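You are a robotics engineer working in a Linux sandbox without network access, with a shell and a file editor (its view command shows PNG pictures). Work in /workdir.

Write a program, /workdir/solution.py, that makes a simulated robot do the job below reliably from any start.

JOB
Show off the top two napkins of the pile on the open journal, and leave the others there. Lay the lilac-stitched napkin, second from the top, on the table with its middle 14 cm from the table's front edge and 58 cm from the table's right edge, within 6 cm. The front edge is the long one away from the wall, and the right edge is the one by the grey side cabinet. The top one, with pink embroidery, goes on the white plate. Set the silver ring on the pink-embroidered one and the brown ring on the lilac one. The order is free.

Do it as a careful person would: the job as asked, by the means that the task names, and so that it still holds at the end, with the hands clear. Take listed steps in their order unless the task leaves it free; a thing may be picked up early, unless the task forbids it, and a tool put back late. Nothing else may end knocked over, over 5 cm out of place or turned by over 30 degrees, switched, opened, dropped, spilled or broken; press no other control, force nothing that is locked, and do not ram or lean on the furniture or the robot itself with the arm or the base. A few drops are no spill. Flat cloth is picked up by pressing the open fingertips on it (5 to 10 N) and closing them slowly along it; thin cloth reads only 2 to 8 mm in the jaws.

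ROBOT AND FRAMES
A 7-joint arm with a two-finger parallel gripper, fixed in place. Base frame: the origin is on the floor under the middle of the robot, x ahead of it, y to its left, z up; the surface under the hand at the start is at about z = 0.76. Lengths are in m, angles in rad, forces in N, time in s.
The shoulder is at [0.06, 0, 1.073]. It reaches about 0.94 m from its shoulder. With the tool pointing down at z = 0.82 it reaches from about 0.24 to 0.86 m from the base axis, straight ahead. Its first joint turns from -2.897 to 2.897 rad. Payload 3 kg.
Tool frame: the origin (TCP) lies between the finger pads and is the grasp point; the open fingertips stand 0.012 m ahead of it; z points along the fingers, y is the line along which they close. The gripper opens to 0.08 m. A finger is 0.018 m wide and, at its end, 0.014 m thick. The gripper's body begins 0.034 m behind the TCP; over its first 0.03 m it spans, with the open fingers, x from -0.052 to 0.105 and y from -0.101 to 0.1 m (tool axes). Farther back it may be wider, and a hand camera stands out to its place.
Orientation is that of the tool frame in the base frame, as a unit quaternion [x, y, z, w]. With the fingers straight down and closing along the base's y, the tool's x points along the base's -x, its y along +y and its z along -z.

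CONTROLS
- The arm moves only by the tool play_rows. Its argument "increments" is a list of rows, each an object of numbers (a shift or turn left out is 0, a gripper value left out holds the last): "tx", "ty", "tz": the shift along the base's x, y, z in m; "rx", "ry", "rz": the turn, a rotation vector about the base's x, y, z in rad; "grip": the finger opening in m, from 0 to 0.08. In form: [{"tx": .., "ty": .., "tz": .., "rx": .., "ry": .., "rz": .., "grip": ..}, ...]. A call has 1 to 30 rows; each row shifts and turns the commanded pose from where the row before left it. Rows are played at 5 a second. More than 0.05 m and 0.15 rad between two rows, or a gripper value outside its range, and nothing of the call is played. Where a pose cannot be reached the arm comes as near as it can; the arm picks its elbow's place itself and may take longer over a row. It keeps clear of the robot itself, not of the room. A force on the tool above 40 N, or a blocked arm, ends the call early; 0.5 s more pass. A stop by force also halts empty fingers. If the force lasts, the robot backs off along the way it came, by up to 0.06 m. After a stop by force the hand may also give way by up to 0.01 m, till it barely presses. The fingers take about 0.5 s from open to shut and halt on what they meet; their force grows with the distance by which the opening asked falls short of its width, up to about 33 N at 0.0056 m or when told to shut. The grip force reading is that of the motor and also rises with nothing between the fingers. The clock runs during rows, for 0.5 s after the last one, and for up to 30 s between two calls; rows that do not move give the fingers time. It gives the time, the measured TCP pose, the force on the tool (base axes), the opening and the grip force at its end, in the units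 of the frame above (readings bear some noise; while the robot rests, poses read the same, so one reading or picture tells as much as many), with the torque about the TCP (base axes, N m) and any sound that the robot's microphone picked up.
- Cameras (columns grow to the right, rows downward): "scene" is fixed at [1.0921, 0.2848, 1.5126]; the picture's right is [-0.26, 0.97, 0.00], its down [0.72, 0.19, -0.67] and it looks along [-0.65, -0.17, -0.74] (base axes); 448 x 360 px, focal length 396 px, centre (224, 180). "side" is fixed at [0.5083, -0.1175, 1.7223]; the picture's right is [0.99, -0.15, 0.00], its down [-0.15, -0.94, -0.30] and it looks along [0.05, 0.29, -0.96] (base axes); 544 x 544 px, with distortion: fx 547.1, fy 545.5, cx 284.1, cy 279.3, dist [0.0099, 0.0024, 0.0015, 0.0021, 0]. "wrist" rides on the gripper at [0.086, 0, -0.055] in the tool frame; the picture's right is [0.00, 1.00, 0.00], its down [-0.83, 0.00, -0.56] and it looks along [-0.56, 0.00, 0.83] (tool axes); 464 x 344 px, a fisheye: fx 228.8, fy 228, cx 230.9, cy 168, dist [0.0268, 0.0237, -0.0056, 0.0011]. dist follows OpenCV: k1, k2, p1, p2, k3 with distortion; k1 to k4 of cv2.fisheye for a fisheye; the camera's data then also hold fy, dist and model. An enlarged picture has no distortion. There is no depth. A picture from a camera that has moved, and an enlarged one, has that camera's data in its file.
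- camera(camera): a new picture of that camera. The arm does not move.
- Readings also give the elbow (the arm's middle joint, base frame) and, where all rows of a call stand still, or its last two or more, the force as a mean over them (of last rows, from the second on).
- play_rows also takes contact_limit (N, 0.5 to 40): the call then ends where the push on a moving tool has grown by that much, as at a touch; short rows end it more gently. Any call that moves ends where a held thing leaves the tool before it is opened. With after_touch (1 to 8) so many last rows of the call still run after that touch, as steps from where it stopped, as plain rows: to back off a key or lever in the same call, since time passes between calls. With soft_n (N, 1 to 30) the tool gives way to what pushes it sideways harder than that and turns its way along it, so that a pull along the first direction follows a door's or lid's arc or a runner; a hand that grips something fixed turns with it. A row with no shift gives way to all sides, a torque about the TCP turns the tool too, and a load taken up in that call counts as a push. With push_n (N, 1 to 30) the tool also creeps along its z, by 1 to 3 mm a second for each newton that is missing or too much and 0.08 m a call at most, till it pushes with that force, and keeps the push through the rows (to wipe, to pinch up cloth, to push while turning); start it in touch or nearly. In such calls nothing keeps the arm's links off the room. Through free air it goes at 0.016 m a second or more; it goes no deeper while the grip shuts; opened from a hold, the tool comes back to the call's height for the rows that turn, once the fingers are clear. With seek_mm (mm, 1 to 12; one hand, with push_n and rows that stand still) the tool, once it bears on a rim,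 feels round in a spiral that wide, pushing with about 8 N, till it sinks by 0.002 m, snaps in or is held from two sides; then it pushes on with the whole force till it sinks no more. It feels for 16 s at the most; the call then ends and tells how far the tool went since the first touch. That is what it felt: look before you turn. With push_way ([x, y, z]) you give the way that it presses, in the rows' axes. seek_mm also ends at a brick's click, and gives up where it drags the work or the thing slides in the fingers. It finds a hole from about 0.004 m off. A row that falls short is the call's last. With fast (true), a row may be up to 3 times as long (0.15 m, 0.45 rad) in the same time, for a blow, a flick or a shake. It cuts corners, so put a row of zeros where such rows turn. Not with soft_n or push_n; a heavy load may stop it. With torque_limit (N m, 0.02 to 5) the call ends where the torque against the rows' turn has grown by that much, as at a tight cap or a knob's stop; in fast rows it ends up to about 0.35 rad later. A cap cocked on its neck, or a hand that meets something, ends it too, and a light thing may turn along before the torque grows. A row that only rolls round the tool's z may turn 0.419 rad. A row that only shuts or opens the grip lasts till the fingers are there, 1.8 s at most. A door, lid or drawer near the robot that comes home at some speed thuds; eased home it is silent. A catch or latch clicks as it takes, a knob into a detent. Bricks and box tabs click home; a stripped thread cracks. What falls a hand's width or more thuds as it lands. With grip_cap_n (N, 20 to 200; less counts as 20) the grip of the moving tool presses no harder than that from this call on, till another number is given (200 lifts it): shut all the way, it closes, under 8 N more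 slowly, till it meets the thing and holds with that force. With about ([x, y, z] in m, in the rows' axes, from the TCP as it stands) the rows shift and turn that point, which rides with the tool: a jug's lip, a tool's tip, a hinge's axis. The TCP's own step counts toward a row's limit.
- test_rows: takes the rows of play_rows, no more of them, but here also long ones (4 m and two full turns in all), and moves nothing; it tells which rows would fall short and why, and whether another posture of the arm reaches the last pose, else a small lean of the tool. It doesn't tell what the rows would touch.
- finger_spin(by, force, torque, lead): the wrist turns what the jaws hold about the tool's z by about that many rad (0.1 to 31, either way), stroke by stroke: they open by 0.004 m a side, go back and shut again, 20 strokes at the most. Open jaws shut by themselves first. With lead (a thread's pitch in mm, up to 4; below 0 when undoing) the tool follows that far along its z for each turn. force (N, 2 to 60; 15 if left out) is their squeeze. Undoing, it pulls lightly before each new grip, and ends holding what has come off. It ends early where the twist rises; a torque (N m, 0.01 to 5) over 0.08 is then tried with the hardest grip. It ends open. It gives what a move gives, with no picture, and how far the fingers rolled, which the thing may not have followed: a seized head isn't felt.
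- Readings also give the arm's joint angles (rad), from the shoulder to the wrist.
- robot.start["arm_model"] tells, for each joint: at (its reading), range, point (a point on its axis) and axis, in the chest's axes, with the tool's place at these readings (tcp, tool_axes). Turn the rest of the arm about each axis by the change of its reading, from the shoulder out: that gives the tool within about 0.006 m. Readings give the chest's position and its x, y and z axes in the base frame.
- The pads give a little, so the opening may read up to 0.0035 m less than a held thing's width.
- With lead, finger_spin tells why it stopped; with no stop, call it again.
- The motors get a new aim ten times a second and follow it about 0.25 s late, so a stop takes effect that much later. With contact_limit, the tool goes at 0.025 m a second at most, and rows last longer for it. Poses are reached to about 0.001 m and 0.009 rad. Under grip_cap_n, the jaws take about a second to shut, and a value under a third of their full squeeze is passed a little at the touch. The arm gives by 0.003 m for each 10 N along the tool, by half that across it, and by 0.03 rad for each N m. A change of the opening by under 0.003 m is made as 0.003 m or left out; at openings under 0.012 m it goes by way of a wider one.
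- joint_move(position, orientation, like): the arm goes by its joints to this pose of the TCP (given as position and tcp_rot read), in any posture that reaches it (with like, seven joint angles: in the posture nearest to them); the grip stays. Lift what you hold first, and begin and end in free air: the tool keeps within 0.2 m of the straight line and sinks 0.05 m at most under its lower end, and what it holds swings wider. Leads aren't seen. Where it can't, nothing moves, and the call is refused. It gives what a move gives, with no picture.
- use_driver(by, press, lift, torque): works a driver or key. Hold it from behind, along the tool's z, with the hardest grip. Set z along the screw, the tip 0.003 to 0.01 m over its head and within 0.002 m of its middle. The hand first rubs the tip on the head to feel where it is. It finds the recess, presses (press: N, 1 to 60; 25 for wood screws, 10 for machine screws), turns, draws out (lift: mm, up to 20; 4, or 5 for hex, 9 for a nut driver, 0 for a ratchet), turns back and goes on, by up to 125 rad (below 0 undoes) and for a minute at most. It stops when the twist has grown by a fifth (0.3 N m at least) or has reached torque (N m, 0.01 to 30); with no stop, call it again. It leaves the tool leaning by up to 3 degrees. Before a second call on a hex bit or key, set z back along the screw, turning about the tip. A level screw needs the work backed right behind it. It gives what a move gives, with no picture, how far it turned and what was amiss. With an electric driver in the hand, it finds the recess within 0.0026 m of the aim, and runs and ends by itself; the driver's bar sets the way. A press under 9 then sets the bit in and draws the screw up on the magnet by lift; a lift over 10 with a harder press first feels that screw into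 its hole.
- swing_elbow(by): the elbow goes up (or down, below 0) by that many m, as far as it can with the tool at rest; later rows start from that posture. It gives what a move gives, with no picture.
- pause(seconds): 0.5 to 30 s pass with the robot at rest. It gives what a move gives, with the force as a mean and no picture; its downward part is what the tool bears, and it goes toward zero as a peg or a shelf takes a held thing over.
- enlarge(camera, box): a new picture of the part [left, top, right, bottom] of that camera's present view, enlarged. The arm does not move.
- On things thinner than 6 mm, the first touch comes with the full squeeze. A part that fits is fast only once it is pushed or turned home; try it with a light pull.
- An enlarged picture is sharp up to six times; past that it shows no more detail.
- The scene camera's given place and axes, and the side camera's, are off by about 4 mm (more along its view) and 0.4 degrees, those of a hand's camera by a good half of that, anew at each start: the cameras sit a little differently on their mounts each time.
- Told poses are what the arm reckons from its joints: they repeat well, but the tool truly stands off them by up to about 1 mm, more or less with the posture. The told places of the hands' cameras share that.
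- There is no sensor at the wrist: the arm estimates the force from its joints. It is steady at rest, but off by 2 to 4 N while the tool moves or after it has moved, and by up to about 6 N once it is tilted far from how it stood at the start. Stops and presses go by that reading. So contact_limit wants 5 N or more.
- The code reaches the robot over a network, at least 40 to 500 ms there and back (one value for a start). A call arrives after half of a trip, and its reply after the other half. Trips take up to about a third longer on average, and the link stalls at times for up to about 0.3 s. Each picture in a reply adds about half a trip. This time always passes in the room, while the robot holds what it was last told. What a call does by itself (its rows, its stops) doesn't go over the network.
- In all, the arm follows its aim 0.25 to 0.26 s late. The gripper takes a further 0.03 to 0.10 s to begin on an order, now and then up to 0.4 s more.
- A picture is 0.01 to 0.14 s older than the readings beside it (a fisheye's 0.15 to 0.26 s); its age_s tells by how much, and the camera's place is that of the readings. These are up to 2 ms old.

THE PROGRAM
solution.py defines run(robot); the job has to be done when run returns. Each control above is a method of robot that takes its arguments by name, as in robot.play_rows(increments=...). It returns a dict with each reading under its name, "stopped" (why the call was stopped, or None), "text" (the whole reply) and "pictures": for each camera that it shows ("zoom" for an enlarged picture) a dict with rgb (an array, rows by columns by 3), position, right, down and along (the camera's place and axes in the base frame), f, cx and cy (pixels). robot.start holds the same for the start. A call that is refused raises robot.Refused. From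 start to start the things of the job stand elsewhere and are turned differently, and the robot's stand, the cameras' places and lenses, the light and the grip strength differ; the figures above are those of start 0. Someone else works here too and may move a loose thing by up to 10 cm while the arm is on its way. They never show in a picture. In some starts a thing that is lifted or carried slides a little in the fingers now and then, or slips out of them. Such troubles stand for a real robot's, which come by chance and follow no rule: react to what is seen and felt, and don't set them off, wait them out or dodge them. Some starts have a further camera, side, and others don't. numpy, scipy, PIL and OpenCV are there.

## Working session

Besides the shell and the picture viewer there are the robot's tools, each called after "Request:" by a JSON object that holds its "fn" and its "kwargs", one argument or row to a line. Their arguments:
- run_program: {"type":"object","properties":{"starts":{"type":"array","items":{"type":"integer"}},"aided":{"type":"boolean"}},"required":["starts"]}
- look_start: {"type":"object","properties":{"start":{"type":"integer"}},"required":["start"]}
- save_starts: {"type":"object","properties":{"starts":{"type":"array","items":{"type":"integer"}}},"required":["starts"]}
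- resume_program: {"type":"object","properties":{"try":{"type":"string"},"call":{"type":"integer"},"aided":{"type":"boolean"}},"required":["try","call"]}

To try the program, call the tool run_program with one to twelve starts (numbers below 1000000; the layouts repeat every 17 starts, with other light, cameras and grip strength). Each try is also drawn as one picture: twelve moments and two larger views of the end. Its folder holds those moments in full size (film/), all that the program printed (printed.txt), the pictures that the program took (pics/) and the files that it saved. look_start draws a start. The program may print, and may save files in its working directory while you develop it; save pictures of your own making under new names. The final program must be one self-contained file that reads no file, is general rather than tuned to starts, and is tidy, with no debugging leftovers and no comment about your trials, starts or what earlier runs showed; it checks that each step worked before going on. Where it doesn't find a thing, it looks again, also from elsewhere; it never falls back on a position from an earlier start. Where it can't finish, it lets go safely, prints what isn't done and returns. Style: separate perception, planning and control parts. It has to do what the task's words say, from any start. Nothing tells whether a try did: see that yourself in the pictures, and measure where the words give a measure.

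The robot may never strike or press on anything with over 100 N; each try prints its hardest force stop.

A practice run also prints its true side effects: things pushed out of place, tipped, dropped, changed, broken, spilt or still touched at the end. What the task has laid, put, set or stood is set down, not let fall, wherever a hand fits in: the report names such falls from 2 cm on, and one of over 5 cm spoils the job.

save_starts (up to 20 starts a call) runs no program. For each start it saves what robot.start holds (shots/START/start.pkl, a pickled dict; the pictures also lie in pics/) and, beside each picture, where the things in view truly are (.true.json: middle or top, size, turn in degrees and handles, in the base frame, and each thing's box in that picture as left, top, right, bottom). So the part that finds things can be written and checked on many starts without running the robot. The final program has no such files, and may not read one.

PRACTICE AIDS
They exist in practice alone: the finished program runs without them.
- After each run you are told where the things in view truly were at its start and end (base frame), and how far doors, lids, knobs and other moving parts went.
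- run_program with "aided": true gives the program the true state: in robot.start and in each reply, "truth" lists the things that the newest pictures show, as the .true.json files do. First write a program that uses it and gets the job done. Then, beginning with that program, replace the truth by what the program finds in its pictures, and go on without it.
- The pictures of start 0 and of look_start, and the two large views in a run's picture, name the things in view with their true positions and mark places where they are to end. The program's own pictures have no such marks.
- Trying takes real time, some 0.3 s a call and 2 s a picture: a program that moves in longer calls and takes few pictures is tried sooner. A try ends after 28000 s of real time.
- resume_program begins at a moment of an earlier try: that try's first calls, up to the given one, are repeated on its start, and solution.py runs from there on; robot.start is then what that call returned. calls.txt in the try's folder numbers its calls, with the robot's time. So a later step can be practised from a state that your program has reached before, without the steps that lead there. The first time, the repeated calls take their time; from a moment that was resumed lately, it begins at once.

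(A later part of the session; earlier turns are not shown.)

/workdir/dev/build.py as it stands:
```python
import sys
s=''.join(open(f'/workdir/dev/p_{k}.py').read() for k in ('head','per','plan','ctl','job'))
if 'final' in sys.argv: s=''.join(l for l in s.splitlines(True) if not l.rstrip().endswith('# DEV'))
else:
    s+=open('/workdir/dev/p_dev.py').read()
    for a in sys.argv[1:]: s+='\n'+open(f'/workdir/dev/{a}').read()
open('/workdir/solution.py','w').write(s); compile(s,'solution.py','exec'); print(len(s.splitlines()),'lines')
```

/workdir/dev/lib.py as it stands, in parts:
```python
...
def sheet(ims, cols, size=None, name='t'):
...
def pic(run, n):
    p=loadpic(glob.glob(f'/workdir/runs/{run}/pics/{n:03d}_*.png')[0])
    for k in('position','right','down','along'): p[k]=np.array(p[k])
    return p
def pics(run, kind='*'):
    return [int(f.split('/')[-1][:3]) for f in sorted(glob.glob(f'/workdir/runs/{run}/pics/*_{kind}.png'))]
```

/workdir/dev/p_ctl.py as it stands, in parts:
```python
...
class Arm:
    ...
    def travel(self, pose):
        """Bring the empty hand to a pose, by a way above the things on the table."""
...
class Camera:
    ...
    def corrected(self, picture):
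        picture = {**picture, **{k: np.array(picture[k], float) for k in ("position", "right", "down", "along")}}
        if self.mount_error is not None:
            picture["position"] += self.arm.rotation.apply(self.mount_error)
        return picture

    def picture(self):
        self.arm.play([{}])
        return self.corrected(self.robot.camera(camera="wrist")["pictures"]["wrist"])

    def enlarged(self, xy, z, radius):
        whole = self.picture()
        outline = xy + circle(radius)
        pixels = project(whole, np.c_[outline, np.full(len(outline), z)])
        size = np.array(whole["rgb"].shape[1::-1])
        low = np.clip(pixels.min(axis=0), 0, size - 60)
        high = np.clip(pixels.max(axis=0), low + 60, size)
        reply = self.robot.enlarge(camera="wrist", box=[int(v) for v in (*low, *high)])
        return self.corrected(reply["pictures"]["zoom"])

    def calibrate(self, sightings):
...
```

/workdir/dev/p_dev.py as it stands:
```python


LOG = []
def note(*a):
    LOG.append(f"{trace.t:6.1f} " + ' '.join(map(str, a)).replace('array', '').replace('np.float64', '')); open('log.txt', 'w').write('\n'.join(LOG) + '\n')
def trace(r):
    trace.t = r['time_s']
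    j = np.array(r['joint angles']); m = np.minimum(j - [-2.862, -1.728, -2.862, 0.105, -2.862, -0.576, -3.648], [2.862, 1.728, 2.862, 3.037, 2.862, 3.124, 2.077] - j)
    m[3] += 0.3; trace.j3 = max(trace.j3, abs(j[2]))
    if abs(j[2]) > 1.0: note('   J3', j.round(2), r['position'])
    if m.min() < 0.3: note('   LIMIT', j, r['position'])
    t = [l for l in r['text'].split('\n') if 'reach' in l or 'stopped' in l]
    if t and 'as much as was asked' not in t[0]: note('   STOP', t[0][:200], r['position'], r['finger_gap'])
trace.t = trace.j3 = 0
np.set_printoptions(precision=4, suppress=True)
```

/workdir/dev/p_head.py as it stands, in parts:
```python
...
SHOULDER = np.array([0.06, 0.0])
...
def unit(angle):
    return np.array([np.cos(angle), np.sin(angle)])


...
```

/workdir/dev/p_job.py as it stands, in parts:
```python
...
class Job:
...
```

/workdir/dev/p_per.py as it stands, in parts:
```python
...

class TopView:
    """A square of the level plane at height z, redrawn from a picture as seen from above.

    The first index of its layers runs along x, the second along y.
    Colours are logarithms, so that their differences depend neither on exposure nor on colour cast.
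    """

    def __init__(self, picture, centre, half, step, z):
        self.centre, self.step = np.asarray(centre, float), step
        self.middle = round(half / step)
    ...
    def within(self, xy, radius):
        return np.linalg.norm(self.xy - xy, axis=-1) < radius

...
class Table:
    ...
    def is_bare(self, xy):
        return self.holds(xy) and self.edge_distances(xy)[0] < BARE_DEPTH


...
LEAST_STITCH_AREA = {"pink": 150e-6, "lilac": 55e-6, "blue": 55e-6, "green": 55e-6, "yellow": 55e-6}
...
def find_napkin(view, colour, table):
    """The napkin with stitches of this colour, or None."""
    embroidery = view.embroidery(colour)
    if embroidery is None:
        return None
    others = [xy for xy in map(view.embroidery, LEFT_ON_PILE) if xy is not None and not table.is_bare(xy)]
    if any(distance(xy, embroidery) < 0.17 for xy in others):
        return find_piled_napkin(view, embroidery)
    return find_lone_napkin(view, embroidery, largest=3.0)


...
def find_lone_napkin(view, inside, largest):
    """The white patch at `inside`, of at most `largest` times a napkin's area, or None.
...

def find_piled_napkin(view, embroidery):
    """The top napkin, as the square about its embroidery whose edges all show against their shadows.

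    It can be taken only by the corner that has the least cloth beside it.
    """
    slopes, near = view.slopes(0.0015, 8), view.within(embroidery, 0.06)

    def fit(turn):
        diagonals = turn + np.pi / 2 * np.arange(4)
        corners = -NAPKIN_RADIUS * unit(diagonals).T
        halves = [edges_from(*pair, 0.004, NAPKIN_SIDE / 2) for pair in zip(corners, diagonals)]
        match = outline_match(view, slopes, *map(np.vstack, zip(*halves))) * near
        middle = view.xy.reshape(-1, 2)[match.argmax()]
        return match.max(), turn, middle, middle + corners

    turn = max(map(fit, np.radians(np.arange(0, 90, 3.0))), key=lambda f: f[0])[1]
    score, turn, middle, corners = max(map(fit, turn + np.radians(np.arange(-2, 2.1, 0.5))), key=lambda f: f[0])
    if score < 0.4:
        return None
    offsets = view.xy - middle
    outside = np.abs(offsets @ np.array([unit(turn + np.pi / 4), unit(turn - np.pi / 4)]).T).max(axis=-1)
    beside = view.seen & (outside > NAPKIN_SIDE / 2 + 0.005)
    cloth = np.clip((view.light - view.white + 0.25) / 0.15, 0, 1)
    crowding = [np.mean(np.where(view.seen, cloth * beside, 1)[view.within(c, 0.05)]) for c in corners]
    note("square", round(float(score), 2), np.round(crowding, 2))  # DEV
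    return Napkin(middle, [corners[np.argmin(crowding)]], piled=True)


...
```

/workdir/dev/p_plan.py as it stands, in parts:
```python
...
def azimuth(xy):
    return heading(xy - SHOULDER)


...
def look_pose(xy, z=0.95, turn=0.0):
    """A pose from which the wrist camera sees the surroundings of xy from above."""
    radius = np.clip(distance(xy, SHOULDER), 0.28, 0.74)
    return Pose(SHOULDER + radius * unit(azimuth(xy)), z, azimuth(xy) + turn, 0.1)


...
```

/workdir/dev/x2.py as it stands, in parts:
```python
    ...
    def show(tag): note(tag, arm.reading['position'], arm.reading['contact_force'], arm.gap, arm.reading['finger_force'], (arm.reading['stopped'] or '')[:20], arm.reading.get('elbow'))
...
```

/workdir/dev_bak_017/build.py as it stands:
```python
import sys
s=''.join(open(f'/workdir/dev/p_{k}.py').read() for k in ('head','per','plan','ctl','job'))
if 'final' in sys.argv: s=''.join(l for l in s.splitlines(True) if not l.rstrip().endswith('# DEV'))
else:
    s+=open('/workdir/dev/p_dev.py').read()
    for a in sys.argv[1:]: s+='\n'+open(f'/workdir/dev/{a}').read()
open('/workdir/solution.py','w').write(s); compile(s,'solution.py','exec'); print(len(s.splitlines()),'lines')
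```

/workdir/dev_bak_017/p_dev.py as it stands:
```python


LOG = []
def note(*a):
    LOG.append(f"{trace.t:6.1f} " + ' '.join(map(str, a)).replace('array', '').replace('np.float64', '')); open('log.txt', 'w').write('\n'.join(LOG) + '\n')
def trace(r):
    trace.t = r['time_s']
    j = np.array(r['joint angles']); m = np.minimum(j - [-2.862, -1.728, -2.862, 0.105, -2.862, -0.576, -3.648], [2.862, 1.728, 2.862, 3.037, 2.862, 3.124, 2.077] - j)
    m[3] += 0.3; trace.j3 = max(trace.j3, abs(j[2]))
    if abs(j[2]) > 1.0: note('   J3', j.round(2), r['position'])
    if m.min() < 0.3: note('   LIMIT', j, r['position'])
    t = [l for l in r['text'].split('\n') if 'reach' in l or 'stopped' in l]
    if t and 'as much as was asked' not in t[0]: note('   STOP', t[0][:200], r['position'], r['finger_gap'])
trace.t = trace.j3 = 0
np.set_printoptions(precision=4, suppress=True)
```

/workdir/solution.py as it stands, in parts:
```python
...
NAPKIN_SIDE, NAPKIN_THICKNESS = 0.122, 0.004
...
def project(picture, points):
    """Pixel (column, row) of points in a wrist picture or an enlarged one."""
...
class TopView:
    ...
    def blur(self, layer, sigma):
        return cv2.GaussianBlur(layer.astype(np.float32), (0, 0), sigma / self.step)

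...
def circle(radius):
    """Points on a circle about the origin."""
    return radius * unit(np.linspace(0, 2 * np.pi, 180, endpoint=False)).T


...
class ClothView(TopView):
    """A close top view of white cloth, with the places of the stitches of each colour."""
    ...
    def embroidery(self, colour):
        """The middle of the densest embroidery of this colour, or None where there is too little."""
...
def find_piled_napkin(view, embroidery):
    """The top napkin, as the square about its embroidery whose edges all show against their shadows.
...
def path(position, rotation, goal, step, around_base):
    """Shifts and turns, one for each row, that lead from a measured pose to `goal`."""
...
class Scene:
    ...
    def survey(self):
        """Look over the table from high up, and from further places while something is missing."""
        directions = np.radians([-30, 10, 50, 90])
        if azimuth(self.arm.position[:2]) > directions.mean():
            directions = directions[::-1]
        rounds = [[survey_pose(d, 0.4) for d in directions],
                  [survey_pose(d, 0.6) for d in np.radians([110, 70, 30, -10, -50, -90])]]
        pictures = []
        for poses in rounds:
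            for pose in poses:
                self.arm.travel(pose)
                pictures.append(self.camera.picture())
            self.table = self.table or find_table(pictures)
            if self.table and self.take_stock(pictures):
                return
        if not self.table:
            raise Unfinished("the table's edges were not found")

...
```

```bash
cd /workdir && python3 dev/build.py >/dev/null && cp solution.py dev/sol_dev.py && cp dev/final_v1.py solution.py && cat > dev/t20.py <<'E'
import sys; sys.path.insert(0,'/workdir/dev')
from lib import *
import sol_dev as S
S.note=lambda *a: print(*a)
r='018_start228'
ims=[]
for n,c in ((103,(0.757,0.101)),(130,(0.784,0.123)),(167,(0.79,0.08))):
    p=pic(r,n)
    v=S.ClothView(p,np.array(c),S.PAGE_Z+0.006)
    e=v.embroidery('lilac'); print(n,{k:(round(len(q)*.64),v.embroidery(k)) for k,q in v.stitches.items()})
    nk=S.find_piled_napkin(v,e); print(nk)
    im=np.clip((np.exp(v.colour)-4-100)*2,0,255).astype(np.uint8).copy()
    im=cv2.resize(im,None,fx=1.4,fy=1.4)
    def px(xy): 
        i=((np.array(xy)-v.centre)/v.step+v.middle)*1.4; return (int(i[1]),int(i[0]))
    for q in v.stitches['lilac']: cv2.circle(im,px(q),0,(200,0,255),-1)
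    cv2.circle(im,px(e),4,(255,0,0),2); cv2.circle(im,px(nk.middle),4,(0,160,0),2); cv2.circle(im,px(nk.corners[0]),6,(0,160,0),2)
    ims.append(im)
sheet(ims,3)
E
python3 dev/t20.py
```

```text
103 {'pink': (4, None), 'lilac': (222, array([0.7901, 0.156 ])), 'blue': (186, array([0.9003, 0.0832])), 'green': (365, array([0.8441, 0.1892])), 'yellow': (155, array([0.8216, 0.0472]))}
square 0.88 [0.25 0.63 0.16 0.01]
Napkin(middle=array([0.7866, 0.1226]), corners=[array([0.7005, 0.1271])], piled=True)
130 {'pink': (13, None), 'lilac': (703, array([0.8225, 0.0485])), 'blue': (175, array([0.8997, 0.0839])), 'green': (308, array([0.8407, 0.1919])), 'yellow': (38, None)}
square 0.52 [0.01 0.45 0.62 0.33]
Napkin(middle=array([0.816 , 0.0854]), corners=[array([0.7844, 0.0051])], piled=True)
167 {'pink': (8, None), 'lilac': (241, array([0.7891, 0.1568])), 'blue': (268, array([0.898 , 0.0792])), 'green': (373, array([0.8443, 0.1891])), 'yellow': (0, None)}
square 0.95 [0.05 0.63 0.15 0.01]
Napkin(middle=array([0.7884, 0.1208]), corners=[array([0.7022, 0.1238])], piled=True)
```

View /workdir/pics/t.png

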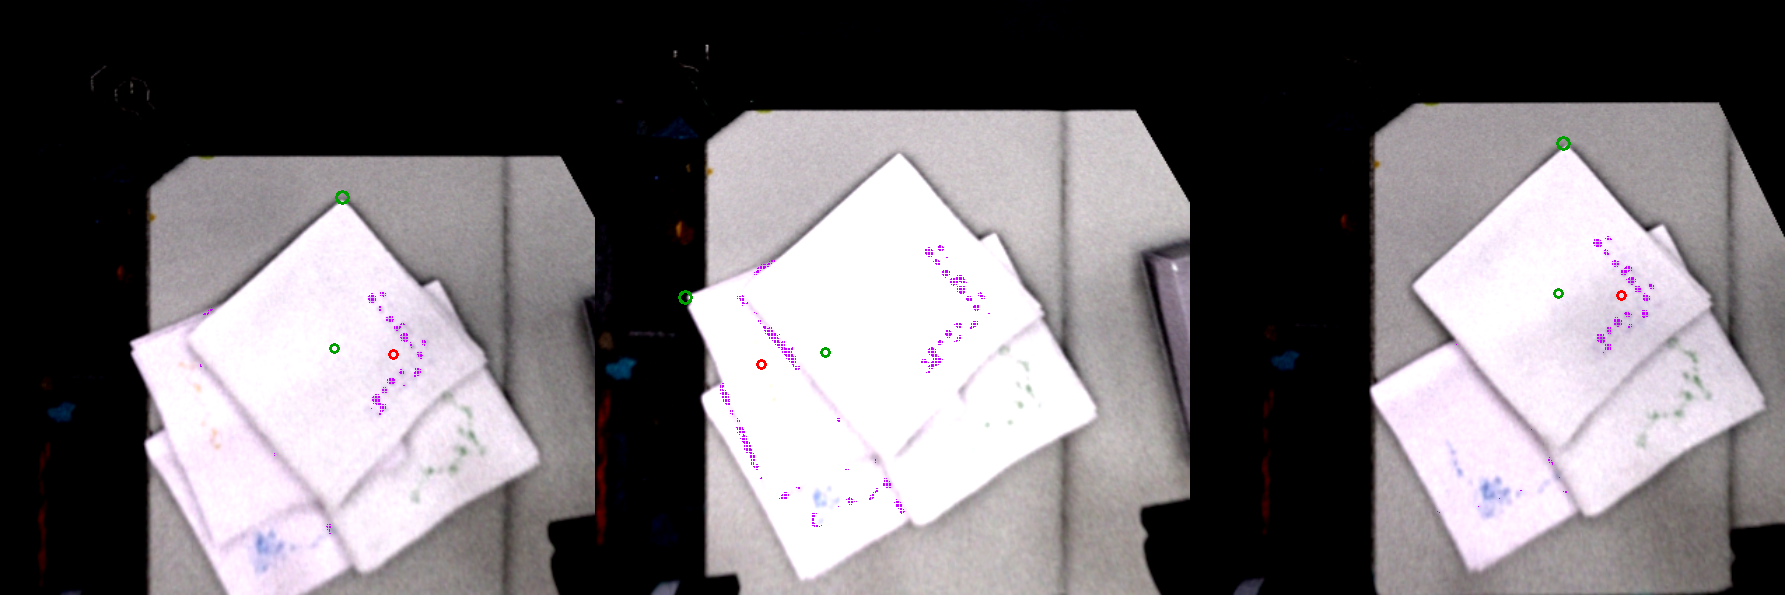

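```bash
cd /workdir && cat > dev/t21.py <<'E'
import sys; sys.path.insert(0,'/workdir/dev')
from lib import *
import os
rows=[]
for d in sorted(glob.glob('/workdir/runs/01[1478]_start*')):
    r=d.split('/')[-1]; out=[]
    for n in pics(r,'zoom'):
        p=pic(r,n)
        if not 0.99<p['position'][2]<1.12: continue
        g=cv2.medianBlur(p['rgb'],15)
        top=np.percentile(g.max(axis=2),99)
        sat=(g.max(axis=2)>=250).mean()
        out.append(f"{n}:{top:.0f}"+(f"({sat*100:.0f}%)" if sat>0.005 else ""))
    print(r,' '.join(out))
E
python3 dev/t21.py; cat runs/018_start228/pics/130_zoom.json | head -c 900
```

```text
011_start1 19:148 27:131 62:172 70:111 87:106 103:141 122:172 130:157 134:140 139:110 157:138 183:192 188:199 205:179 210:165 217:176
011_start11 19:198 27:166 64:206 72:217 92:203 100:222 105:176 135:232 139:254(2%) 157:243 161:195 169:236
011_start206 19:221 27:178 64:202 72:136 92:204 101:210 105:165 110:173 129:163 156:211 160:224 178:218 183:223 190:220
011_start207 19:172 27:144 62:179 70:203 89:174 97:170 101:145 130:182 134:176 153:190 157:180 165:181
014_start204 19:196 27:144 63:174 72:175 91:167 99:181 104:138 131:181 136:175 145:176 164:177 168:194 176:197
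014_start205 19:190 27:154 62:211 70:108 89:196 97:196 102:138 106:117 125:154 152:200 156:203 174:203 178:195 186:194
014_start208 19:205 27:159 62:183 70:206 89:209 98:194 102:156 129:194 133:209 152:208 156:194 164:205
014_start209 19:204 27:173 63:217 72:218 91:225 99:205 104:171 108:162 127:172 154:219 158:234 176:225 181:222 188:204
014_start210 20:177 28:151 65:187 73:207 93:161 101:182 106:213 133:174 138:192 156:171 160:174 168:182
014_start211 19:180 27:161 63:199 71:212 90:218 98:199 103:153 107:168 126:145 153:205 157:231 175:189 180:225 187:210
014_start212 19:178 27:161 63:185 71:80 90:193 98:177 103:124 107:178 126:107 153:191 157:194 167:188 185:195 189:190 197:169
014_start213 19:192 27:146 62:197 70:174 89:190 97:194 102:162 106:107 125:170 152:211 156:218 174:217 192:207 196:206 204:214
017_start214 20:181 28:159 66:220 74:241 95:206 103:215 109:150 113:156 132:211 137:154 165:219 169:249(1%) 187:213 192:224 199:214
017_start215 22:229 30:163 68:215 76:226 96:220 104:208 108:183 136:239 141:232 159:235 163:233 171:224
017_start216 20:181 28:145 66:196 74:204 94:177 102:190 108:148 136:200 140:205 159:207 164:175 172:182
017_start217 22:152 30:130 70:158 78:202 98:144 106:152 112:126 116:115 126:117 131:94 148:99 164:148 169:116 196:148 201:146 218:145 223:143 230:161
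017_start218 22:180 30:139 67:177 76:113 97:182 105:181 109:121 138:193 142:191 160:181 165:190 172:178
017_start219 22:151 30:126 67:158 76:85 86:90 90:124 109:162 117:157 122:124 150:157 154:160 172:172 178:151 185:170
017_start220 20:254(7%) 28:211 65:255(4%) 73:249(1%) 93:255(6%) 101:255(9%) 107:202 111:205 130:235 135:186 163:238 167:255(5%) 185:254(3%) 189:248(1%) 197:255(12%)
018_start221 20:190 28:145 66:198 74:192 94:175 101:186 106:149 135:199 139:201 158:208 162:188 170:186
018_start222 22:181 30:149 67:196 76:122 96:180 104:181 108:140 113:122 132:201 136:124 166:188 170:199 180:220 184:194 202:194 206:184 214:190
018_start223 20:160 28:131 64:195 73:120 93:185 101:187 105:137 110:149 128:190 133:125 160:202 165:185 182:174 188:188 195:191
018_start224 21:180 29:154 65:219 73:254(3%) 92:231 99:218 104:158 132:218 137:196 155:203 159:217 167:208
018_start225 21:166 29:137 66:161 74:173 95:181 103:165 107:123 136:182 140:191 158:176 164:169 171:164
018_start226 20:182 28:144 65:193 75:175 95:181 103:192 107:143 113:98 132:108 150:188 155:148 183:192 187:173 205:197 209:199 217:188
018_start227 21:173 29:156 66:195 74:219 84:214 89:162 108:203 116:192 121:208 149:197 153:209 171:185 175:193 183:207
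018_start228 21:255(14%) 29:207 66:255(5%) 75:253(2%) 95:255(5%) 103:238 107:203 112:206 130:255(15%) 135:208 163:255(7%) 167:237 171:255(7%) 198:255(3%) 202:255(6%) 220:255(6%) 224:255(4%) 232:255(11%) 236:254(6%) 256:254(3%) 260:246(1%)
018_start229 20:199 29:165 66:192 74:75 94:202 102:208 107:128 111:168 130:203 135:132 163:201 167:188 185:207 189:194 197:204
{"position": [0.7068, 0.1072, 1.013], "right": [-0.1648, 0.9863, 0.006], "down": [0.8676, 0.1421, 0.4765], "along": [0.4691, 0.0838, -0.8791], "f": 289.2, "cx": 232.7, "cy": 325.3, "age_s": 0.177}
```

```bash
cd /workdir && cat > dev/x5.py <<'E'
def run(robot):
    job = Job(robot); arm = job.arm
    pile = np.array([t for t in robot.start["truth"] if t["name"].startswith("pink")][0]["middle"][:2]) if any(t["name"].startswith("pink") for t in robot.start["truth"]) else np.array([0.757,0.101])
    def series(tag, n):
        out=[]
        for i in range(n):
            r = robot.camera(camera="wrist"); rgb = r["pictures"]["wrist"]["rgb"]
            g = cv2.medianBlur(rgb, 9)
            out.append(f"{np.percentile(g.max(axis=2),99):.0f}/{rgb.mean():.1f}")
            robot.pause(seconds=0.5)
        print(tag, *out)
    dark = SHOULDER + 0.45*unit(azimuth(pile)+0.6)
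    arm.travel(look_pose(dark, 0.89)); series("dark", 5)
    arm.travel(look_pose(pile)); series("pile .95", 10)
    arm.travel(look_pose(pile, 0.91)); series("pile .91", 5)
    arm.travel(look_pose(pile, 0.89)); series("pile .89", 5)
    arm.travel(look_pose(pile)); series("pile .95", 6)
E
python3 dev/build.py x5.py; python3 - <<'E'
import pickle
d=pickle.load(open('/workdir/shots/7/start.pkl','rb')); print(d.keys())
import json; print(open('/workdir/shots/7/pics/000_scene.true.json').read()[:400])
E
```

```text
1088 lines
dict_keys(['stopped', 'text', 'time_s', 'position', 'tcp_rot', 'contact_force', 'torque', 'finger_gap', 'finger_force', 'joint angles', 'elbow', 'chest position', 'chest axes', 'pictures', 'arm_model'])
{"time_s": 0.0, "things": [{"name": "pink stitched napkin", "centre": [0.757, 0.101, 0.791], "corners": [[0.844, 0.103, 0.8], [0.757, 0.188, 0.79], [0.67, 0.101, 0.783], [0.76, 0.016, 0.79]], "top_z": 0.803, "own_corners": [[0.67, 0.101, 0.783], [0.673, 0.096, 0.785], [0.676, 0.099, 0.786], [0.674, 0.102, 0.786]], "lies_open": 0.27, "box": [45, 276, 133, 336]}, {"name": "white plate", "centre": [0
```

```bash
cd /workdir && python3 - <<'E'
s=open('dev/x5.py').read().split('\n')
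s[2]='    pile = np.array([0.78,0.12])'
open('dev/x5.py','w').write('\n'.join(s))
E
python3 dev/build.py x5.py
```

```text
1088 lines
```

Request:
{"fn": "run_program", "kwargs": {
  "starts": [228],
  "aided": true
}}

```text
start 228: the program ran to its end; ended at 53 s after 67 calls; force stops 0; side effects: none; picture: runs/019_start228/film.png
truly, at the start (base frame, m): pink stitched napkin middle [0.757, 0.101, 0.791], its own corners [[0.67, 0.101, 0.783], [0.673, 0.097, 0.785], [0.676, 0.099, 0.786], [0.674, 0.102, 0.786]], 27% lying open; white plate middle [0.483, -0.124, 0.768], turned 95.0 degrees; lilac stitched napkin middle [0.784, 0.123, 0.79], its own corners [[0.791, 0.209, 0.789], [0.787, 0.207, 0.79], [0.79, 0.204, 0.791], [0.792, 0.205, 0.791]], 27% lying open; table front strip top [0.445, 0.58, 0.76], turned -90.0 degrees; napkin ring middle [0.487, 0.103, 0.774], turned -122.0 degrees; napkin ring middle [0.476, 0.323, 0.774], turned 159.0 degrees; right clip lever middle [0.664, 0.02, 0.788], turned to -1.3 degrees (shut -29.0, open 20.0); binder clip middle [0.652, 0.011, 0.78], turned -52.0 degrees; yellow stitched napkin middle [0.815, 0.082, 0.788], its own corners [[0.783, 0.002, 0.783], [0.788, 0.003, 0.785], [0.786, 0.006, 0.786], [0.784, 0.006, 0.786]], 27% lying open; stained plastic board middle [0.827, 0.079, 0.767], turned -90.0 degrees; art journal middle [0.819, 0.116, 0.775], turned -90.0 degrees
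truly, at the end (base frame, m): pink stitched napkin middle [0.757, 0.101, 0.791], its own corners [[0.67, 0.101, 0.783], [0.673, 0.097, 0.785], [0.676, 0.099, 0.786], [0.674, 0.102, 0.786]], 27% lying open; white plate middle [0.483, -0.124, 0.768], turned 95.0 degrees; lilac stitched napkin middle [0.784, 0.123, 0.79], its own corners [[0.791, 0.209, 0.789], [0.787, 0.207, 0.79], [0.79, 0.204, 0.791], [0.792, 0.205, 0.791]], 27% lying open; table front strip top [0.445, 0.58, 0.76], turned -90.0 degrees; napkin ring middle [0.487, 0.103, 0.774], turned -122.0 degrees; napkin ring middle [0.476, 0.323, 0.774], turned 159.0 degrees; yellow stitched napkin middle [0.815, 0.082, 0.788], its own corners [[0.783, 0.002, 0.783], [0.788, 0.003, 0.785], [0.786, 0.006, 0.786], [0.784, 0.006, 0.786]], 27% lying open; green stitched napkin middle [0.829, 0.16, 0.786], its own corners [[0.854, 0.243, 0.783], [0.848, 0.242, 0.785], [0.851, 0.238, 0.786], [0.854, 0.238, 0.786]], 27% lying open; art journal middle [0.819, 0.116, 0.775], turned -90.0 degrees; blue stitched napkin middle [0.866, 0.094, 0.785], its own corners [[0.95, 0.069, 0.783], [0.948, 0.074, 0.785], [0.944, 0.072, 0.786], [0.945, 0.069, 0.786]], 27% lying open; stained plastic board middle [0.827, 0.079, 0.767], turned -90.0 degrees; glass work board middle [0.866, 0.201, 0.764], turned -90.0 degrees; right clip lever middle [0.664, 0.02, 0.788], turned to -1.3 degrees (shut -29.0, open 20.0); binder clip middle [0.652, 0.011, 0.78], turned -52.0 degrees; napkin box lid middle [0.8, 0.344, 0.808], turned to -0.0 degrees (shut 0.0, open 150.0); journal cover middle [0.82, 0.325, 0.776], turned to -0.0 degrees (shut 180.0, open 0.0)
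truly, parts that move: right clip lever turns from -29 (shut) to 20 (open) degrees: -1.3 at the start, -1.3 to -1.3 on the way, -1.3 at the end; left clip lever turns from -29 (shut) to 20 (open) degrees: -1.4 at the start, -1.4 to -1.4 on the way, -1.4 at the end; napkin box lid turns from 0 (shut) to 150 (open) degrees: -0 at the start, -0 to -0 on the way, -0 at the end; journal cover turns from 180 (shut) to 0 (open) degrees: -0 at the start, -0 to -0 on the way, -0 at the end
dark 218/89.4 205/83.4 209/85.2 208/84.8 202/82.0
pile .95 255/146.7 255/138.9 255/141.1 255/144.5 255/139.4 255/140.2 255/147.5 255/132.2 255/145.4 255/146.6
pile .91 255/153.9 255/157.1 255/145.8 255/151.5 251/138.8
pile .89 255/147.5 255/166.7 255/158.5 255/161.7 255/161.7
pile .95 255/143.6 255/140.6 255/139.4 255/132.5 255/134.6 255/139.9
```

```bash
cd /workdir && cp dev/final_v1.py solution.py && cat > dev/t22.py <<'E'
import sys; sys.path.insert(0,'/workdir/dev')
from lib import *
import sol_dev as S
for r in ('018_start228','017_start220','018_start225'):
  for n in pics(r,'zoom'):
    z=pic(r,n); w=pic(r,n-1)
    # compare on common ground points
    c=z['position']+z['along']*(z['position'][2]-0.78)/-z['along'][2]
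    H,W=z['rgb'].shape[:2]
    u,v=np.meshgrid(np.arange(20,W-20,6),np.arange(20,H-20,6))
    d=((u-z['cx'])/z['f'])[...,None]*z['right']+((v-z['cy'])/z['f'])[...,None]*z['down']+z['along']
    P=z['position']+d*0.3
    px=S.project(w,P).astype(np.float32)
    a=cv2.remap(cv2.blur(w['rgb'],(3,3)),px,None,cv2.INTER_LINEAR).mean(axis=2); b=cv2.blur(z['rgb'],(7,7))[v,u].mean(axis=2)
    ok=(a>60)&(a<235)&(b<235)
    print(n, f"{np.median(b[ok]/a[ok]):.2f} zm{b.mean():.0f} wm{w['rgb'].mean():.0f} f{z['f']:.0f}", end=' | ')
  print('\n')
E
python3 dev/t22.py
```

```text
21 0.95 zm143 wm138 f293 | 29 0.88 zm95 wm111 f316 | 34 0.99 zm156 wm144 f603 | 39 0.91 zm108 wm136 f601 | 66 0.96 zm102 wm108 f312 | 75 1.28 zm80 wm96 f324 | 95 0.92 zm103 wm115 f312 | 103 0.86 zm127 wm135 f295 | 107 1.19 zm77 wm87 f322 | 112 1.15 zm74 wm89 f323 | 130 1.05 zm154 wm130 f289 | 135 1.14 zm79 wm93 f322 | 139 0.95 zm119 wm129 f609 | 163 1.14 zm87 wm89 f319 | 167 0.82 zm136 wm145 f305 | 171 1.10 zm87 wm92 f322 | 176 0.91 zm149 wm148 f615 | 198 0.93 zm87 wm104 f319 | 202 1.23 zm90 wm94 f322 | 220 1.13 zm91 wm93 f317 | 224 0.98 zm101 wm106 f312 | 232 0.95 zm156 wm145 f293 | 236 0.97 zm160 wm124 f397 | 256 0.98 zm146 wm134 f293 | 260 0.93 zm154 wm125 f396 | 

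20 0.94 zm141 wm131 f293 | 28 0.99 zm100 wm101 f316 | 33 1.03 zm139 wm128 f606 | 38 1.07 zm135 wm129 f610 | 65 1.05 zm102 wm95 f308 | 73 1.10 zm80 wm103 f322 | 93 1.07 zm108 wm101 f309 | 101 1.02 zm140 wm124 f293 | 107 1.23 zm80 wm85 f320 | 111 1.00 zm76 wm99 f322 | 130 0.91 zm138 wm132 f289 | 135 1.08 zm73 wm88 f320 | 139 1.11 zm161 wm130 f599 | 163 0.93 zm78 wm94 f316 | 167 1.16 zm88 wm99 f322 | 185 1.02 zm85 wm94 f314 | 189 0.97 zm99 wm100 f309 | 197 0.97 zm154 wm136 f295 | 

21 0.94 zm86 wm83 f293 | 29 0.88 zm62 wm71 f314 | 34 1.00 zm96 wm86 f604 | 39 1.04 zm74 wm80 f601 | 66 0.92 zm60 wm65 f312 | 74 1.11 zm49 wm59 f324 | 95 1.04 zm68 wm65 f312 | 103 1.00 zm85 wm77 f295 | 107 1.11 zm41 wm50 f322 | 112 0.96 zm92 wm86 f612 | 136 1.07 zm55 wm60 f319 | 140 1.17 zm55 wm57 f322 | 158 1.12 zm54 wm55 f319 | 164 0.93 zm65 wm68 f312 | 171 0.89 zm90 wm88 f293 | 
```

```bash
cd /workdir && python3 - <<'E'
def sub(f, a, b):
    s=open(f).read(); assert s.count(a)==1,(f,a,s.count(a)); open(f,'w').write(s.replace(a,b))
f='dev/p_per.py'
sub(f,'''        return find_piled_napkin(view, embroidery)
    return find_lone_napkin(view, embroidery, largest=3.0)
''','''        return find_piled_napkin(view, colour, embroidery)
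    return find_lone_napkin(view, embroidery, largest=3.0 if table.is_bare(embroidery) else 1.5)
''')
sub(f,'''def find_piled_napkin(view, embroidery):
    """The top napkin, as the square about its embroidery whose edges all show against their shadows.

    It can be taken only by the corner that has the least cloth beside it.
    """
    slopes, near = view.slopes(0.0015, 8), view.within(embroidery, 0.06)
''','''def find_piled_napkin(view, colour, embroidery):
    """The pile's top napkin, if it has stitches of this colour: the square whose four edges all show.

    It can be taken only by the corner that has the least cloth beside it.
    """
    slopes, near = view.slopes(0.0015, 8), view.within(embroidery, 0.12)
''')
sub(f,'''    if score < 0.4:
        return None
    offsets = view.xy - middle
    outside = np.abs(offsets @ np.array([unit(turn + np.pi / 4), unit(turn - np.pi / 4)]).T).max(axis=-1)
    beside = view.seen & (outside > NAPKIN_SIDE / 2 + 0.005)
''','''
    def beyond_edge(xy):
        axes = np.array([unit(turn + np.pi / 4), unit(turn - np.pi / 4)])
        return np.abs((xy - middle) @ axes.T).max(axis=-1) - NAPKIN_SIDE / 2

    stitch_area = np.sum(beyond_edge(view.stitches[colour]) < -0.005) * view.step ** 2
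    note("top", round(float(score), 2), round(stitch_area * 1e6), middle)  # DEV
    if score < 0.65 or stitch_area < LEAST_STITCH_AREA[colour]:
        return None
    beside = view.seen & (beyond_edge(view.xy) > 0.005)
''')
sub(f,'''class TopView:
''','''def glare(picture):
    """The share of a picture that is overexposed."""
    return np.mean(picture["rgb"].max(axis=2) >= 254)


class TopView:
''')
sub('dev/p_ctl.py','''    def enlarged(self, xy, z, radius):
        whole''','''    def enlarged(self, xy, z, radius):
        """An enlarged picture of the surroundings of xy, taken again while it is overexposed."""
        whole''')
sub('dev/p_ctl.py','''        reply = self.robot.enlarge(camera="wrist", box=[int(v) for v in (*low, *high)])
        return self.corrected(reply["pictures"]["zoom"])
''','''        pictures = []
        for _ in range(6):
            pictures.append(self.robot.enlarge(camera="wrist", box=[int(v) for v in (*low, *high)])["pictures"]["zoom"])
            if glare(pictures[-1]) < 0.02:
                break
        if len(pictures) > 1: note("   glare", np.round([glare(p) for p in pictures], 3))  # DEV
        return self.corrected(min(pictures, key=glare))
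''')
E
python3 dev/build.py >/dev/null && cp solution.py dev/sol_dev.py && cp dev/final_v1.py solution.py
cat > dev/t23.py <<'E'
# pile pictures under simulated glare
import sys; sys.path.insert(0,'/workdir/dev')
from lib import *
import sol_dev as S
import multiprocessing as mp
cv2.setNumThreads(1)
def centre(p):
    a=p['along']; H,W=p['rgb'].shape[:2]
    d=a+p['right']*(W/2-p['cx'])/p['f']+p['down']*(H*0.42-p['cy'])/p['f']
    return (p['position']+d*(p['position'][2]-0.79)/-d[2])[:2]
def items():
    for d in sorted(glob.glob('/workdir/runs/01[1478]_start*')):
        r=d.split('/')[-1]
        for n in pics(r,'zoom'):
            j=json.load(open(f'{d}/pics/{n:03d}_zoom.json'))
            if 0.99<j['position'][2]<1.12 and np.hypot(j['position'][0]-.06,j['position'][1])>0.55:
                p=pic(r,n)
                if np.mean(p['rgb'].mean(axis=2)>0.6*np.percentile(p['rgb'],99))>0.4: yield r,n
def work(a):
    r,n=a; p=pic(r,n); c=centre(p); out=[]
    top=np.percentile(cv2.medianBlur(p['rgb'],15).max(axis=2),97)
    for lvl in (None,265,280):
        q=dict(p)
        if lvl:
            if top>250: continue
            q['rgb']=np.clip(p['rgb']*(lvl/top),0,255).astype(np.uint8)
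        v=S.ClothView(q,c,S.PAGE_Z+0.006)
        for col in ('pink','lilac'):
            e=v.embroidery(col)
            if e is None: continue
            L=[]; S.note=lambda *x: L.append(x)
            nk=S.find_piled_napkin(v,col,e)
            oth=[k[0] for k in S.LEFT_ON_PILE if v.embroidery(k) is not None]
            out.append((lvl,round(S.glare(q),3),col,L[0][1],L[0][2],L[0][3],None if nk is None else nk.corners[0],''.join(oth)))
    return r,n,out
if __name__=='__main__':
    its=list(items()); print(len(its))
    with mp.Pool(2) as P: res=P.map(work,its,chunksize=2)
    pickle.dump(res,open('/workdir/dev/t23.pkl','wb'))
E
time python3 dev/t23.py
```

```text
87
real	1m20.848s
user	2m37.549s
sys	0m1.026s
```

```bash
cd /workdir && cat > dev/t24.py <<'E'
import pickle,numpy as np
res=pickle.load(open('/workdir/dev/t23.pkl','rb'))
for r,n,out in res:
    if not out: continue
    base=[o for o in out if o[0] is None and o[6] is not None]
    s=f"{r[-3:]}:{n:3d} "
    for lvl,g,col,sc,ar,mid,cor,oth in out:
        flag='-' if cor is None else ('+' if base and base[0][2]==col and np.linalg.norm(cor-base[0][6])<0.006 else '!!!')
        s+=f"[{lvl or ''} g{g*100:.0f} {col[0]} {sc:.2f} {ar} {oth}{flag}]"
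    print(s)
E
python3 dev/t24.py
```

```text
rt1: 19 [ g0 p 0.96 931 bgy+][ g0 l 0.96 0 bgy-][265 g17 p 0.96 920 bgy+][265 g17 l 0.96 5 bgy-][280 g21 p 0.92 522 bgy+][280 g21 l 0.92 8 bgy-]
rt1:130 [ g0 l 0.84 211 gy+][265 g11 l 0.83 236 gy+][280 g14 l 0.80 115 g+]
rt1:217 [280 g15 l 0.78 0 bgy-]
t11: 19 [ g0 p 0.97 888 bgy+][ g0 l 0.97 0 bgy-][265 g16 p 0.96 900 bgy+][265 g16 l 0.96 0 bgy-][280 g21 p 0.94 518 bg+][280 g21 l 0.94 0 bg-]
t11:100 [ g0 l 0.85 198 gy+][265 g9 l 0.82 255 gy+][280 g14 l 0.78 138 gy!!!]
t11:169 [280 g14 l 0.78 0 g-]
206: 19 [ g0 p 0.95 894 gy+][ g0 l 0.95 0 gy-][265 g13 p 0.95 921 gy+][265 g13 l 0.95 0 gy-][280 g17 p 0.91 722 g+][280 g17 l 0.91 0 g-]
206:101 [ g0 l 0.87 264 gy+][265 g11 p 0.86 0 gy-][265 g11 l 0.86 266 gy+][280 g15 p 0.81 101 g-][280 g15 l 0.81 90 g+]
206:190 [280 g14 p 0.80 0 gy-]
207: 19 [ g0 p 0.94 862 gy+][ g0 l 0.94 0 gy-][265 g14 p 0.94 889 gy+][265 g14 l 0.94 0 gy-][280 g18 p 0.92 803 gy+][280 g18 l 0.92 0 gy-]
207:165 [280 g14 p 0.60 101 gy-]
204: 19 [ g0 p 0.94 873 gy+][ g0 l 0.94 0 gy-][265 g12 p 0.94 872 gy+][265 g12 l 0.94 0 gy-][280 g17 p 0.89 592 g+][280 g17 l 0.89 0 g-]
204:176 [280 g14 l 0.77 0 gy-]
205: 19 [ g0 p 0.95 908 gy+][ g0 l 0.95 0 gy-][265 g14 p 0.95 919 gy+][265 g14 l 0.95 0 gy-][280 g19 p 0.92 789 g+][280 g19 l 0.92 0 g-]
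205: 97 [ g0 l 0.86 287 gy+][265 g12 l 0.86 291 gy+][280 g14 p 0.81 0 gy-][280 g14 l 0.81 304 gy+]
205:186 [280 g15 p 0.81 3 gy-][280 g15 l 0.81 0 gy-]
208: 19 [ g0 p 0.96 837 gy+][ g0 l 0.96 0 gy-][265 g12 p 0.96 785 gy+][265 g12 l 0.96 6 gy-][280 g17 p 0.95 347 g+][280 g17 l 0.95 79 g!!!]
208: 98 [ g0 l 0.80 253 gy+][265 g11 l 0.80 225 gy+][280 g14 l 0.76 321 g+]
208:164 [280 g14 l 0.73 0 bg-]
209: 19 [ g0 p 0.95 903 bgy+][ g0 l 0.95 0 bgy-][265 g18 p 0.94 941 bgy+][265 g18 l 0.94 0 bgy-][280 g22 p 0.93 915 bgy!!!]
209: 99 [ g0 l 0.87 200 gy+][265 g12 l 0.86 152 gy+][280 g14 p 0.84 287 gy!!!]
209:188 [280 g15 p 0.90 0 gy-]
210: 20 [ g0 p 0.95 887 bgy+][ g0 l 0.95 0 bgy-][265 g16 p 0.94 900 bgy+][265 g16 l 0.94 0 bgy-][280 g20 p 0.91 516 bgy+][280 g20 l 0.91 0 bgy-]
210:101 [ g0 l 0.86 271 gy+][265 g12 l 0.86 267 gy+][280 g15 l 0.80 163 g!!!]
210:168 [265 g12 l 0.90 0 gy-][280 g15 l 0.79 0 gy-]
211: 19 [ g0 p 0.92 935 bgy+][ g0 l 0.92 0 bgy-][265 g18 p 0.92 981 bgy+][265 g18 l 0.92 0 bgy-][280 g22 p 0.88 844 bgy!!!][280 g22 l 0.88 0 bgy-]
211: 98 [ g0 l 0.86 235 gy+][265 g12 l 0.86 205 gy+][280 g15 p 0.82 216 gy!!!]
211:187 [280 g15 p 0.86 0 gy-]
212: 19 [ g0 p 0.87 892 gy+][ g0 l 0.87 0 gy-][265 g12 p 0.86 891 gy+][265 g12 l 0.86 0 gy-][280 g17 p 0.82 868 gy+][280 g17 l 0.82 0 gy-]
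212: 98 [ g0 l 0.88 264 bgy+][265 g12 l 0.84 221 bgy+][280 g15 l 0.75 140 bgy+]
212:197 [280 g15 l 0.78 0 bgy-]
213: 19 [ g0 p 0.94 900 bgy+][ g0 l 0.94 0 bgy-][265 g15 p 0.94 897 bgy+][265 g15 l 0.94 8 bgy-][280 g20 p 0.92 293 bgy+][280 g20 l 0.92 179 bgy!!!]
213: 97 [ g0 l 0.85 249 gy+][265 g11 l 0.85 276 gy+][280 g14 l 0.83 226 bg+]
213:204 [280 g15 l 0.89 0 bgy-]
214: 20 [ g0 p 0.89 920 bgy+][ g0 l 0.89 0 bgy-][265 g19 p 0.88 964 bgy+][265 g19 l 0.88 0 bgy-][280 g24 p 0.85 532 bg+][280 g24 l 0.85 0 bg-]
214:103 [ g0 l 0.82 277 gy+][265 g12 l 0.82 305 g+][280 g15 l 0.78 241 g+]
214:132 [ g0 l 0.87 292 gy+][265 g15 l 0.86 374 gy+][280 g18 l 0.77 195 g+]
214:199 [265 g12 l 0.91 0 gy-][280 g16 p 0.81 3 gy-][280 g16 l 0.81 0 gy-]
215: 22 [ g0 p 0.95 858 gy+][ g0 l 0.95 0 gy-][265 g13 p 0.95 820 gy+][280 g17 p 0.94 822 gy+]
215:104 [ g0 l 0.84 238 gy+][265 g11 l 0.84 188 gy+][280 g14 p 0.82 307 gy!!!]
215:171 [280 g15 p 0.87 29 gy-]
216: 20 [ g0 p 0.97 875 bgy+][ g0 l 0.97 0 bgy-][265 g15 p 0.96 881 bgy+][265 g15 l 0.96 0 bgy-][280 g19 p 0.93 391 bg+][280 g19 l 0.93 0 bg-]
216:102 [ g0 l 0.83 175 gy+][265 g11 l 0.83 232 g+][280 g14 l 0.79 207 g!!!]
216:172 [265 g12 l 0.86 0 g-][280 g14 l 0.75 0 g-]
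217: 22 [ g0 p 0.95 765 bgy+][ g0 l 0.95 0 bgy-][265 g13 p 0.94 821 bgy+][265 g13 l 0.94 0 bgy-][280 g18 p 0.91 699 bgy+][280 g18 l 0.91 0 bgy-]
217:164 [ g0 l 0.85 202 bgy+][265 g14 l 0.83 202 bgy+][280 g16 p 0.76 4 bgy-][280 g16 l 0.76 101 bgy!!!]
217:230 [280 g14 p 0.70 0 bgy-][280 g14 l 0.70 0 bgy-]
218: 22 [ g0 p 0.93 847 gy+][ g0 l 0.93 0 gy-][265 g14 p 0.92 824 gy+][265 g14 l 0.92 0 gy-][280 g20 p 0.87 836 gy+]
218:172 [280 g15 p 0.85 0 gy-]
219: 22 [ g0 p 0.97 845 bgy+][ g0 l 0.97 0 bgy-][265 g15 p 0.97 790 bgy+][265 g15 l 0.97 1 bgy-][280 g19 p 0.96 390 bg+][280 g19 l 0.96 177 bg!!!]
219:185 [265 g12 l 0.85 1 gy-][280 g14 l 0.80 0 bg-]
220: 20 [ g3 p 0.92 851 gy+][ g3 l 0.92 0 gy-]
220:101 [ g5 l 0.88 199 gy+]
220:130 [ g0 l 0.92 237 gy+][265 g14 l 0.90 282 gy+][280 g17 l 0.78 92 g!!!]
221: 20 [ g0 p 0.91 907 bgy+][ g0 l 0.91 0 bgy-][265 g15 p 0.90 931 bgy+][265 g15 l 0.90 0 bgy-][280 g22 p 0.82 623 bgy+][280 g22 l 0.82 0 bgy-]
221:101 [ g0 l 0.82 262 gy+][265 g12 l 0.81 185 gy+][280 g14 l 0.75 104 gy!!!]
222: 22 [ g0 p 0.95 901 bgy+][ g0 l 0.95 0 bgy-][265 g16 p 0.94 936 bgy+][265 g16 l 0.94 0 bgy-][280 g19 p 0.90 508 g+][280 g19 l 0.90 0 g-]
222:104 [ g0 l 0.87 197 gy+][265 g12 l 0.85 205 gy+][280 g14 p 0.81 0 g-][280 g14 l 0.81 146 g!!!]
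222:132 [ g0 l 0.91 235 gy+][265 g15 p 0.90 60 gy-][265 g15 l 0.90 181 gy+][280 g17 p 0.82 0 g-][280 g17 l 0.82 90 g+]
222:214 [280 g15 p 0.80 0 gy-][280 g15 l 0.80 0 gy-]
223: 20 [ g0 p 0.93 819 gy+][ g0 l 0.93 0 gy-][265 g14 p 0.92 753 gy+][265 g14 l 0.92 0 gy-][280 g19 p 0.88 782 gy+][280 g19 l 0.88 0 gy-]
223:101 [ g0 l 0.87 235 gy+][265 g11 l 0.87 241 gy+][280 g15 p 0.81 49 gy-][280 g15 l 0.81 106 gy+]
223:128 [ g0 l 0.91 232 gy+][265 g14 p 0.90 34 gy-][265 g14 l 0.90 191 gy+][280 g17 p 0.82 6 gy-]
223:195 [280 g15 p 0.79 0 gy-]
224: 21 [ g0 p 0.96 851 bgy+][ g0 l 0.96 0 bgy-][265 g17 p 0.95 859 bgy+][265 g17 l 0.95 0 bgy-][280 g21 p 0.93 844 bgy+][280 g21 l 0.93 0 bgy-]
224: 99 [ g0 l 0.86 220 gy+][265 g11 p 0.86 4 gy-][265 g11 l 0.86 224 gy+][280 g14 p 0.82 304 gy!!!]
224:167 [280 g14 p 0.82 0 gy-]
225:171 [280 g14 p 0.72 0 gy-]
226: 20 [ g0 p 0.97 848 gy+][ g0 l 0.97 0 gy-][265 g12 p 0.96 826 gy+][265 g12 l 0.96 6 gy-][280 g16 p 0.95 200 g+][280 g16 l 0.95 175 g!!!]
226:150 [ g0 l 0.89 239 bgy+][265 g13 l 0.89 303 bgy+][280 g16 l 0.86 246 bg+]
226:217 [280 g14 l 0.84 11 bg-]
227: 21 [ g0 p 0.93 920 gy+][ g0 l 0.93 0 gy-][265 g17 p 0.93 954 gy+][265 g17 l 0.93 0 gy-][280 g20 p 0.91 965 gy+][280 g20 l 0.91 0 gy-]
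227:183 [280 g15 p 0.90 0 gy-]
228: 21 [ g11 p 0.94 775 gy+][ g11 l 0.94 0 gy-]
228:103 [ g0 l 0.87 192 gy+][265 g11 l 0.86 227 g+][280 g15 l 0.79 281 g!!!]
228:130 [ g10 l 0.89 278 g+]
228:167 [ g0 l 0.95 228 bg+][265 g12 l 0.95 248 bg+][280 g16 p 0.93 0 g-][280 g16 l 0.93 268 g!!!]
228:232 [ g8 l 0.83 1 g-]
228:256 [265 g9 l 0.83 1 g-][280 g11 l 0.80 0 g-]
228:260 [265 g16 l 0.85 0 bg-][280 g18 l 0.85 0 bg-]
229: 20 [ g0 p 0.90 887 gy+][ g0 l 0.90 0 gy-][265 g10 p 0.90 886 gy+][265 g10 l 0.90 0 gy-][280 g17 p 0.89 868 y+]
229:102 [ g0 l 0.90 272 bgy+][265 g10 p 0.89 117 bgy-][265 g10 l 0.89 170 bgy+][280 g15 p 0.86 344 gy!!!][280 g15 l 0.86 8 gy-]
229:130 [ g0 l 0.92 273 bgy+][265 g9 p 0.91 67 bgy-][265 g9 l 0.91 222 bgy+][280 g15 p 0.88 353 y!!!][280 g15 l 0.88 10 y-]
229:197 [280 g14 p 0.84 1 by-]
```

Request:
{"fn": "save_starts", "kwargs": {
  "starts": [1707,1724,1741,1758,1775,1792,1809,1826,1843,1860,1877,1894,1911,1928,1945,1962,1979,1996,2013,2030]
}}

```text
shots/1707: start.pkl, pics/000_scene.true.json, pics/000_wrist.true.json, pics/000_side.true.json
shots/1724: start.pkl, pics/000_scene.true.json, pics/000_wrist.true.json, pics/000_side.true.json
shots/1741: start.pkl, pics/000_scene.true.json, pics/000_wrist.true.json, pics/000_side.true.json
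shots/1758: start.pkl, pics/000_scene.true.json, pics/000_wrist.true.json, pics/000_side.true.json
shots/1775: start.pkl, pics/000_scene.true.json, pics/000_wrist.true.json, pics/000_side.true.json
shots/1792: start.pkl, pics/000_scene.true.json, pics/000_wrist.true.json, pics/000_side.true.json
shots/1809: start.pkl, pics/000_scene.true.json, pics/000_wrist.true.json, pics/000_side.true.json
shots/1826: start.pkl, pics/000_scene.true.json, pics/000_wrist.true.json, pics/000_side.true.json
shots/1843: start.pkl, pics/000_scene.true.json, pics/000_wrist.true.json, pics/000_side.true.json
shots/1860: start.pkl, pics/000_scene.true.json, pics/000_wrist.true.json, pics/000_side.true.json
shots/1877: start.pkl, pics/000_scene.true.json, pics/000_wrist.true.json, pics/000_side.true.json
shots/1894: start.pkl, pics/000_scene.true.json, pics/000_wrist.true.json, pics/000_side.true.json
shots/1911: start.pkl, pics/000_scene.true.json, pics/000_wrist.true.json, pics/000_side.true.json
shots/1928: start.pkl, pics/000_scene.true.json, pics/000_wrist.true.json, pics/000_side.true.json
shots/1945: start.pkl, pics/000_scene.true.json, pics/000_wrist.true.json, pics/000_side.true.json
shots/1962: start.pkl, pics/000_scene.true.json, pics/000_wrist.true.json, pics/000_side.true.json
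shots/1979: start.pkl, pics/000_scene.true.json, pics/000_wrist.true.json, pics/000_side.true.json
shots/1996: start.pkl, pics/000_scene.true.json, pics/000_wrist.true.json, pics/000_side.true.json
shots/2013: start.pkl, pics/000_scene.true.json, pics/000_wrist.true.json, pics/000_side.true.json
shots/2030: start.pkl, pics/000_scene.true.json, pics/000_wrist.true.json, pics/000_side.true.json
```

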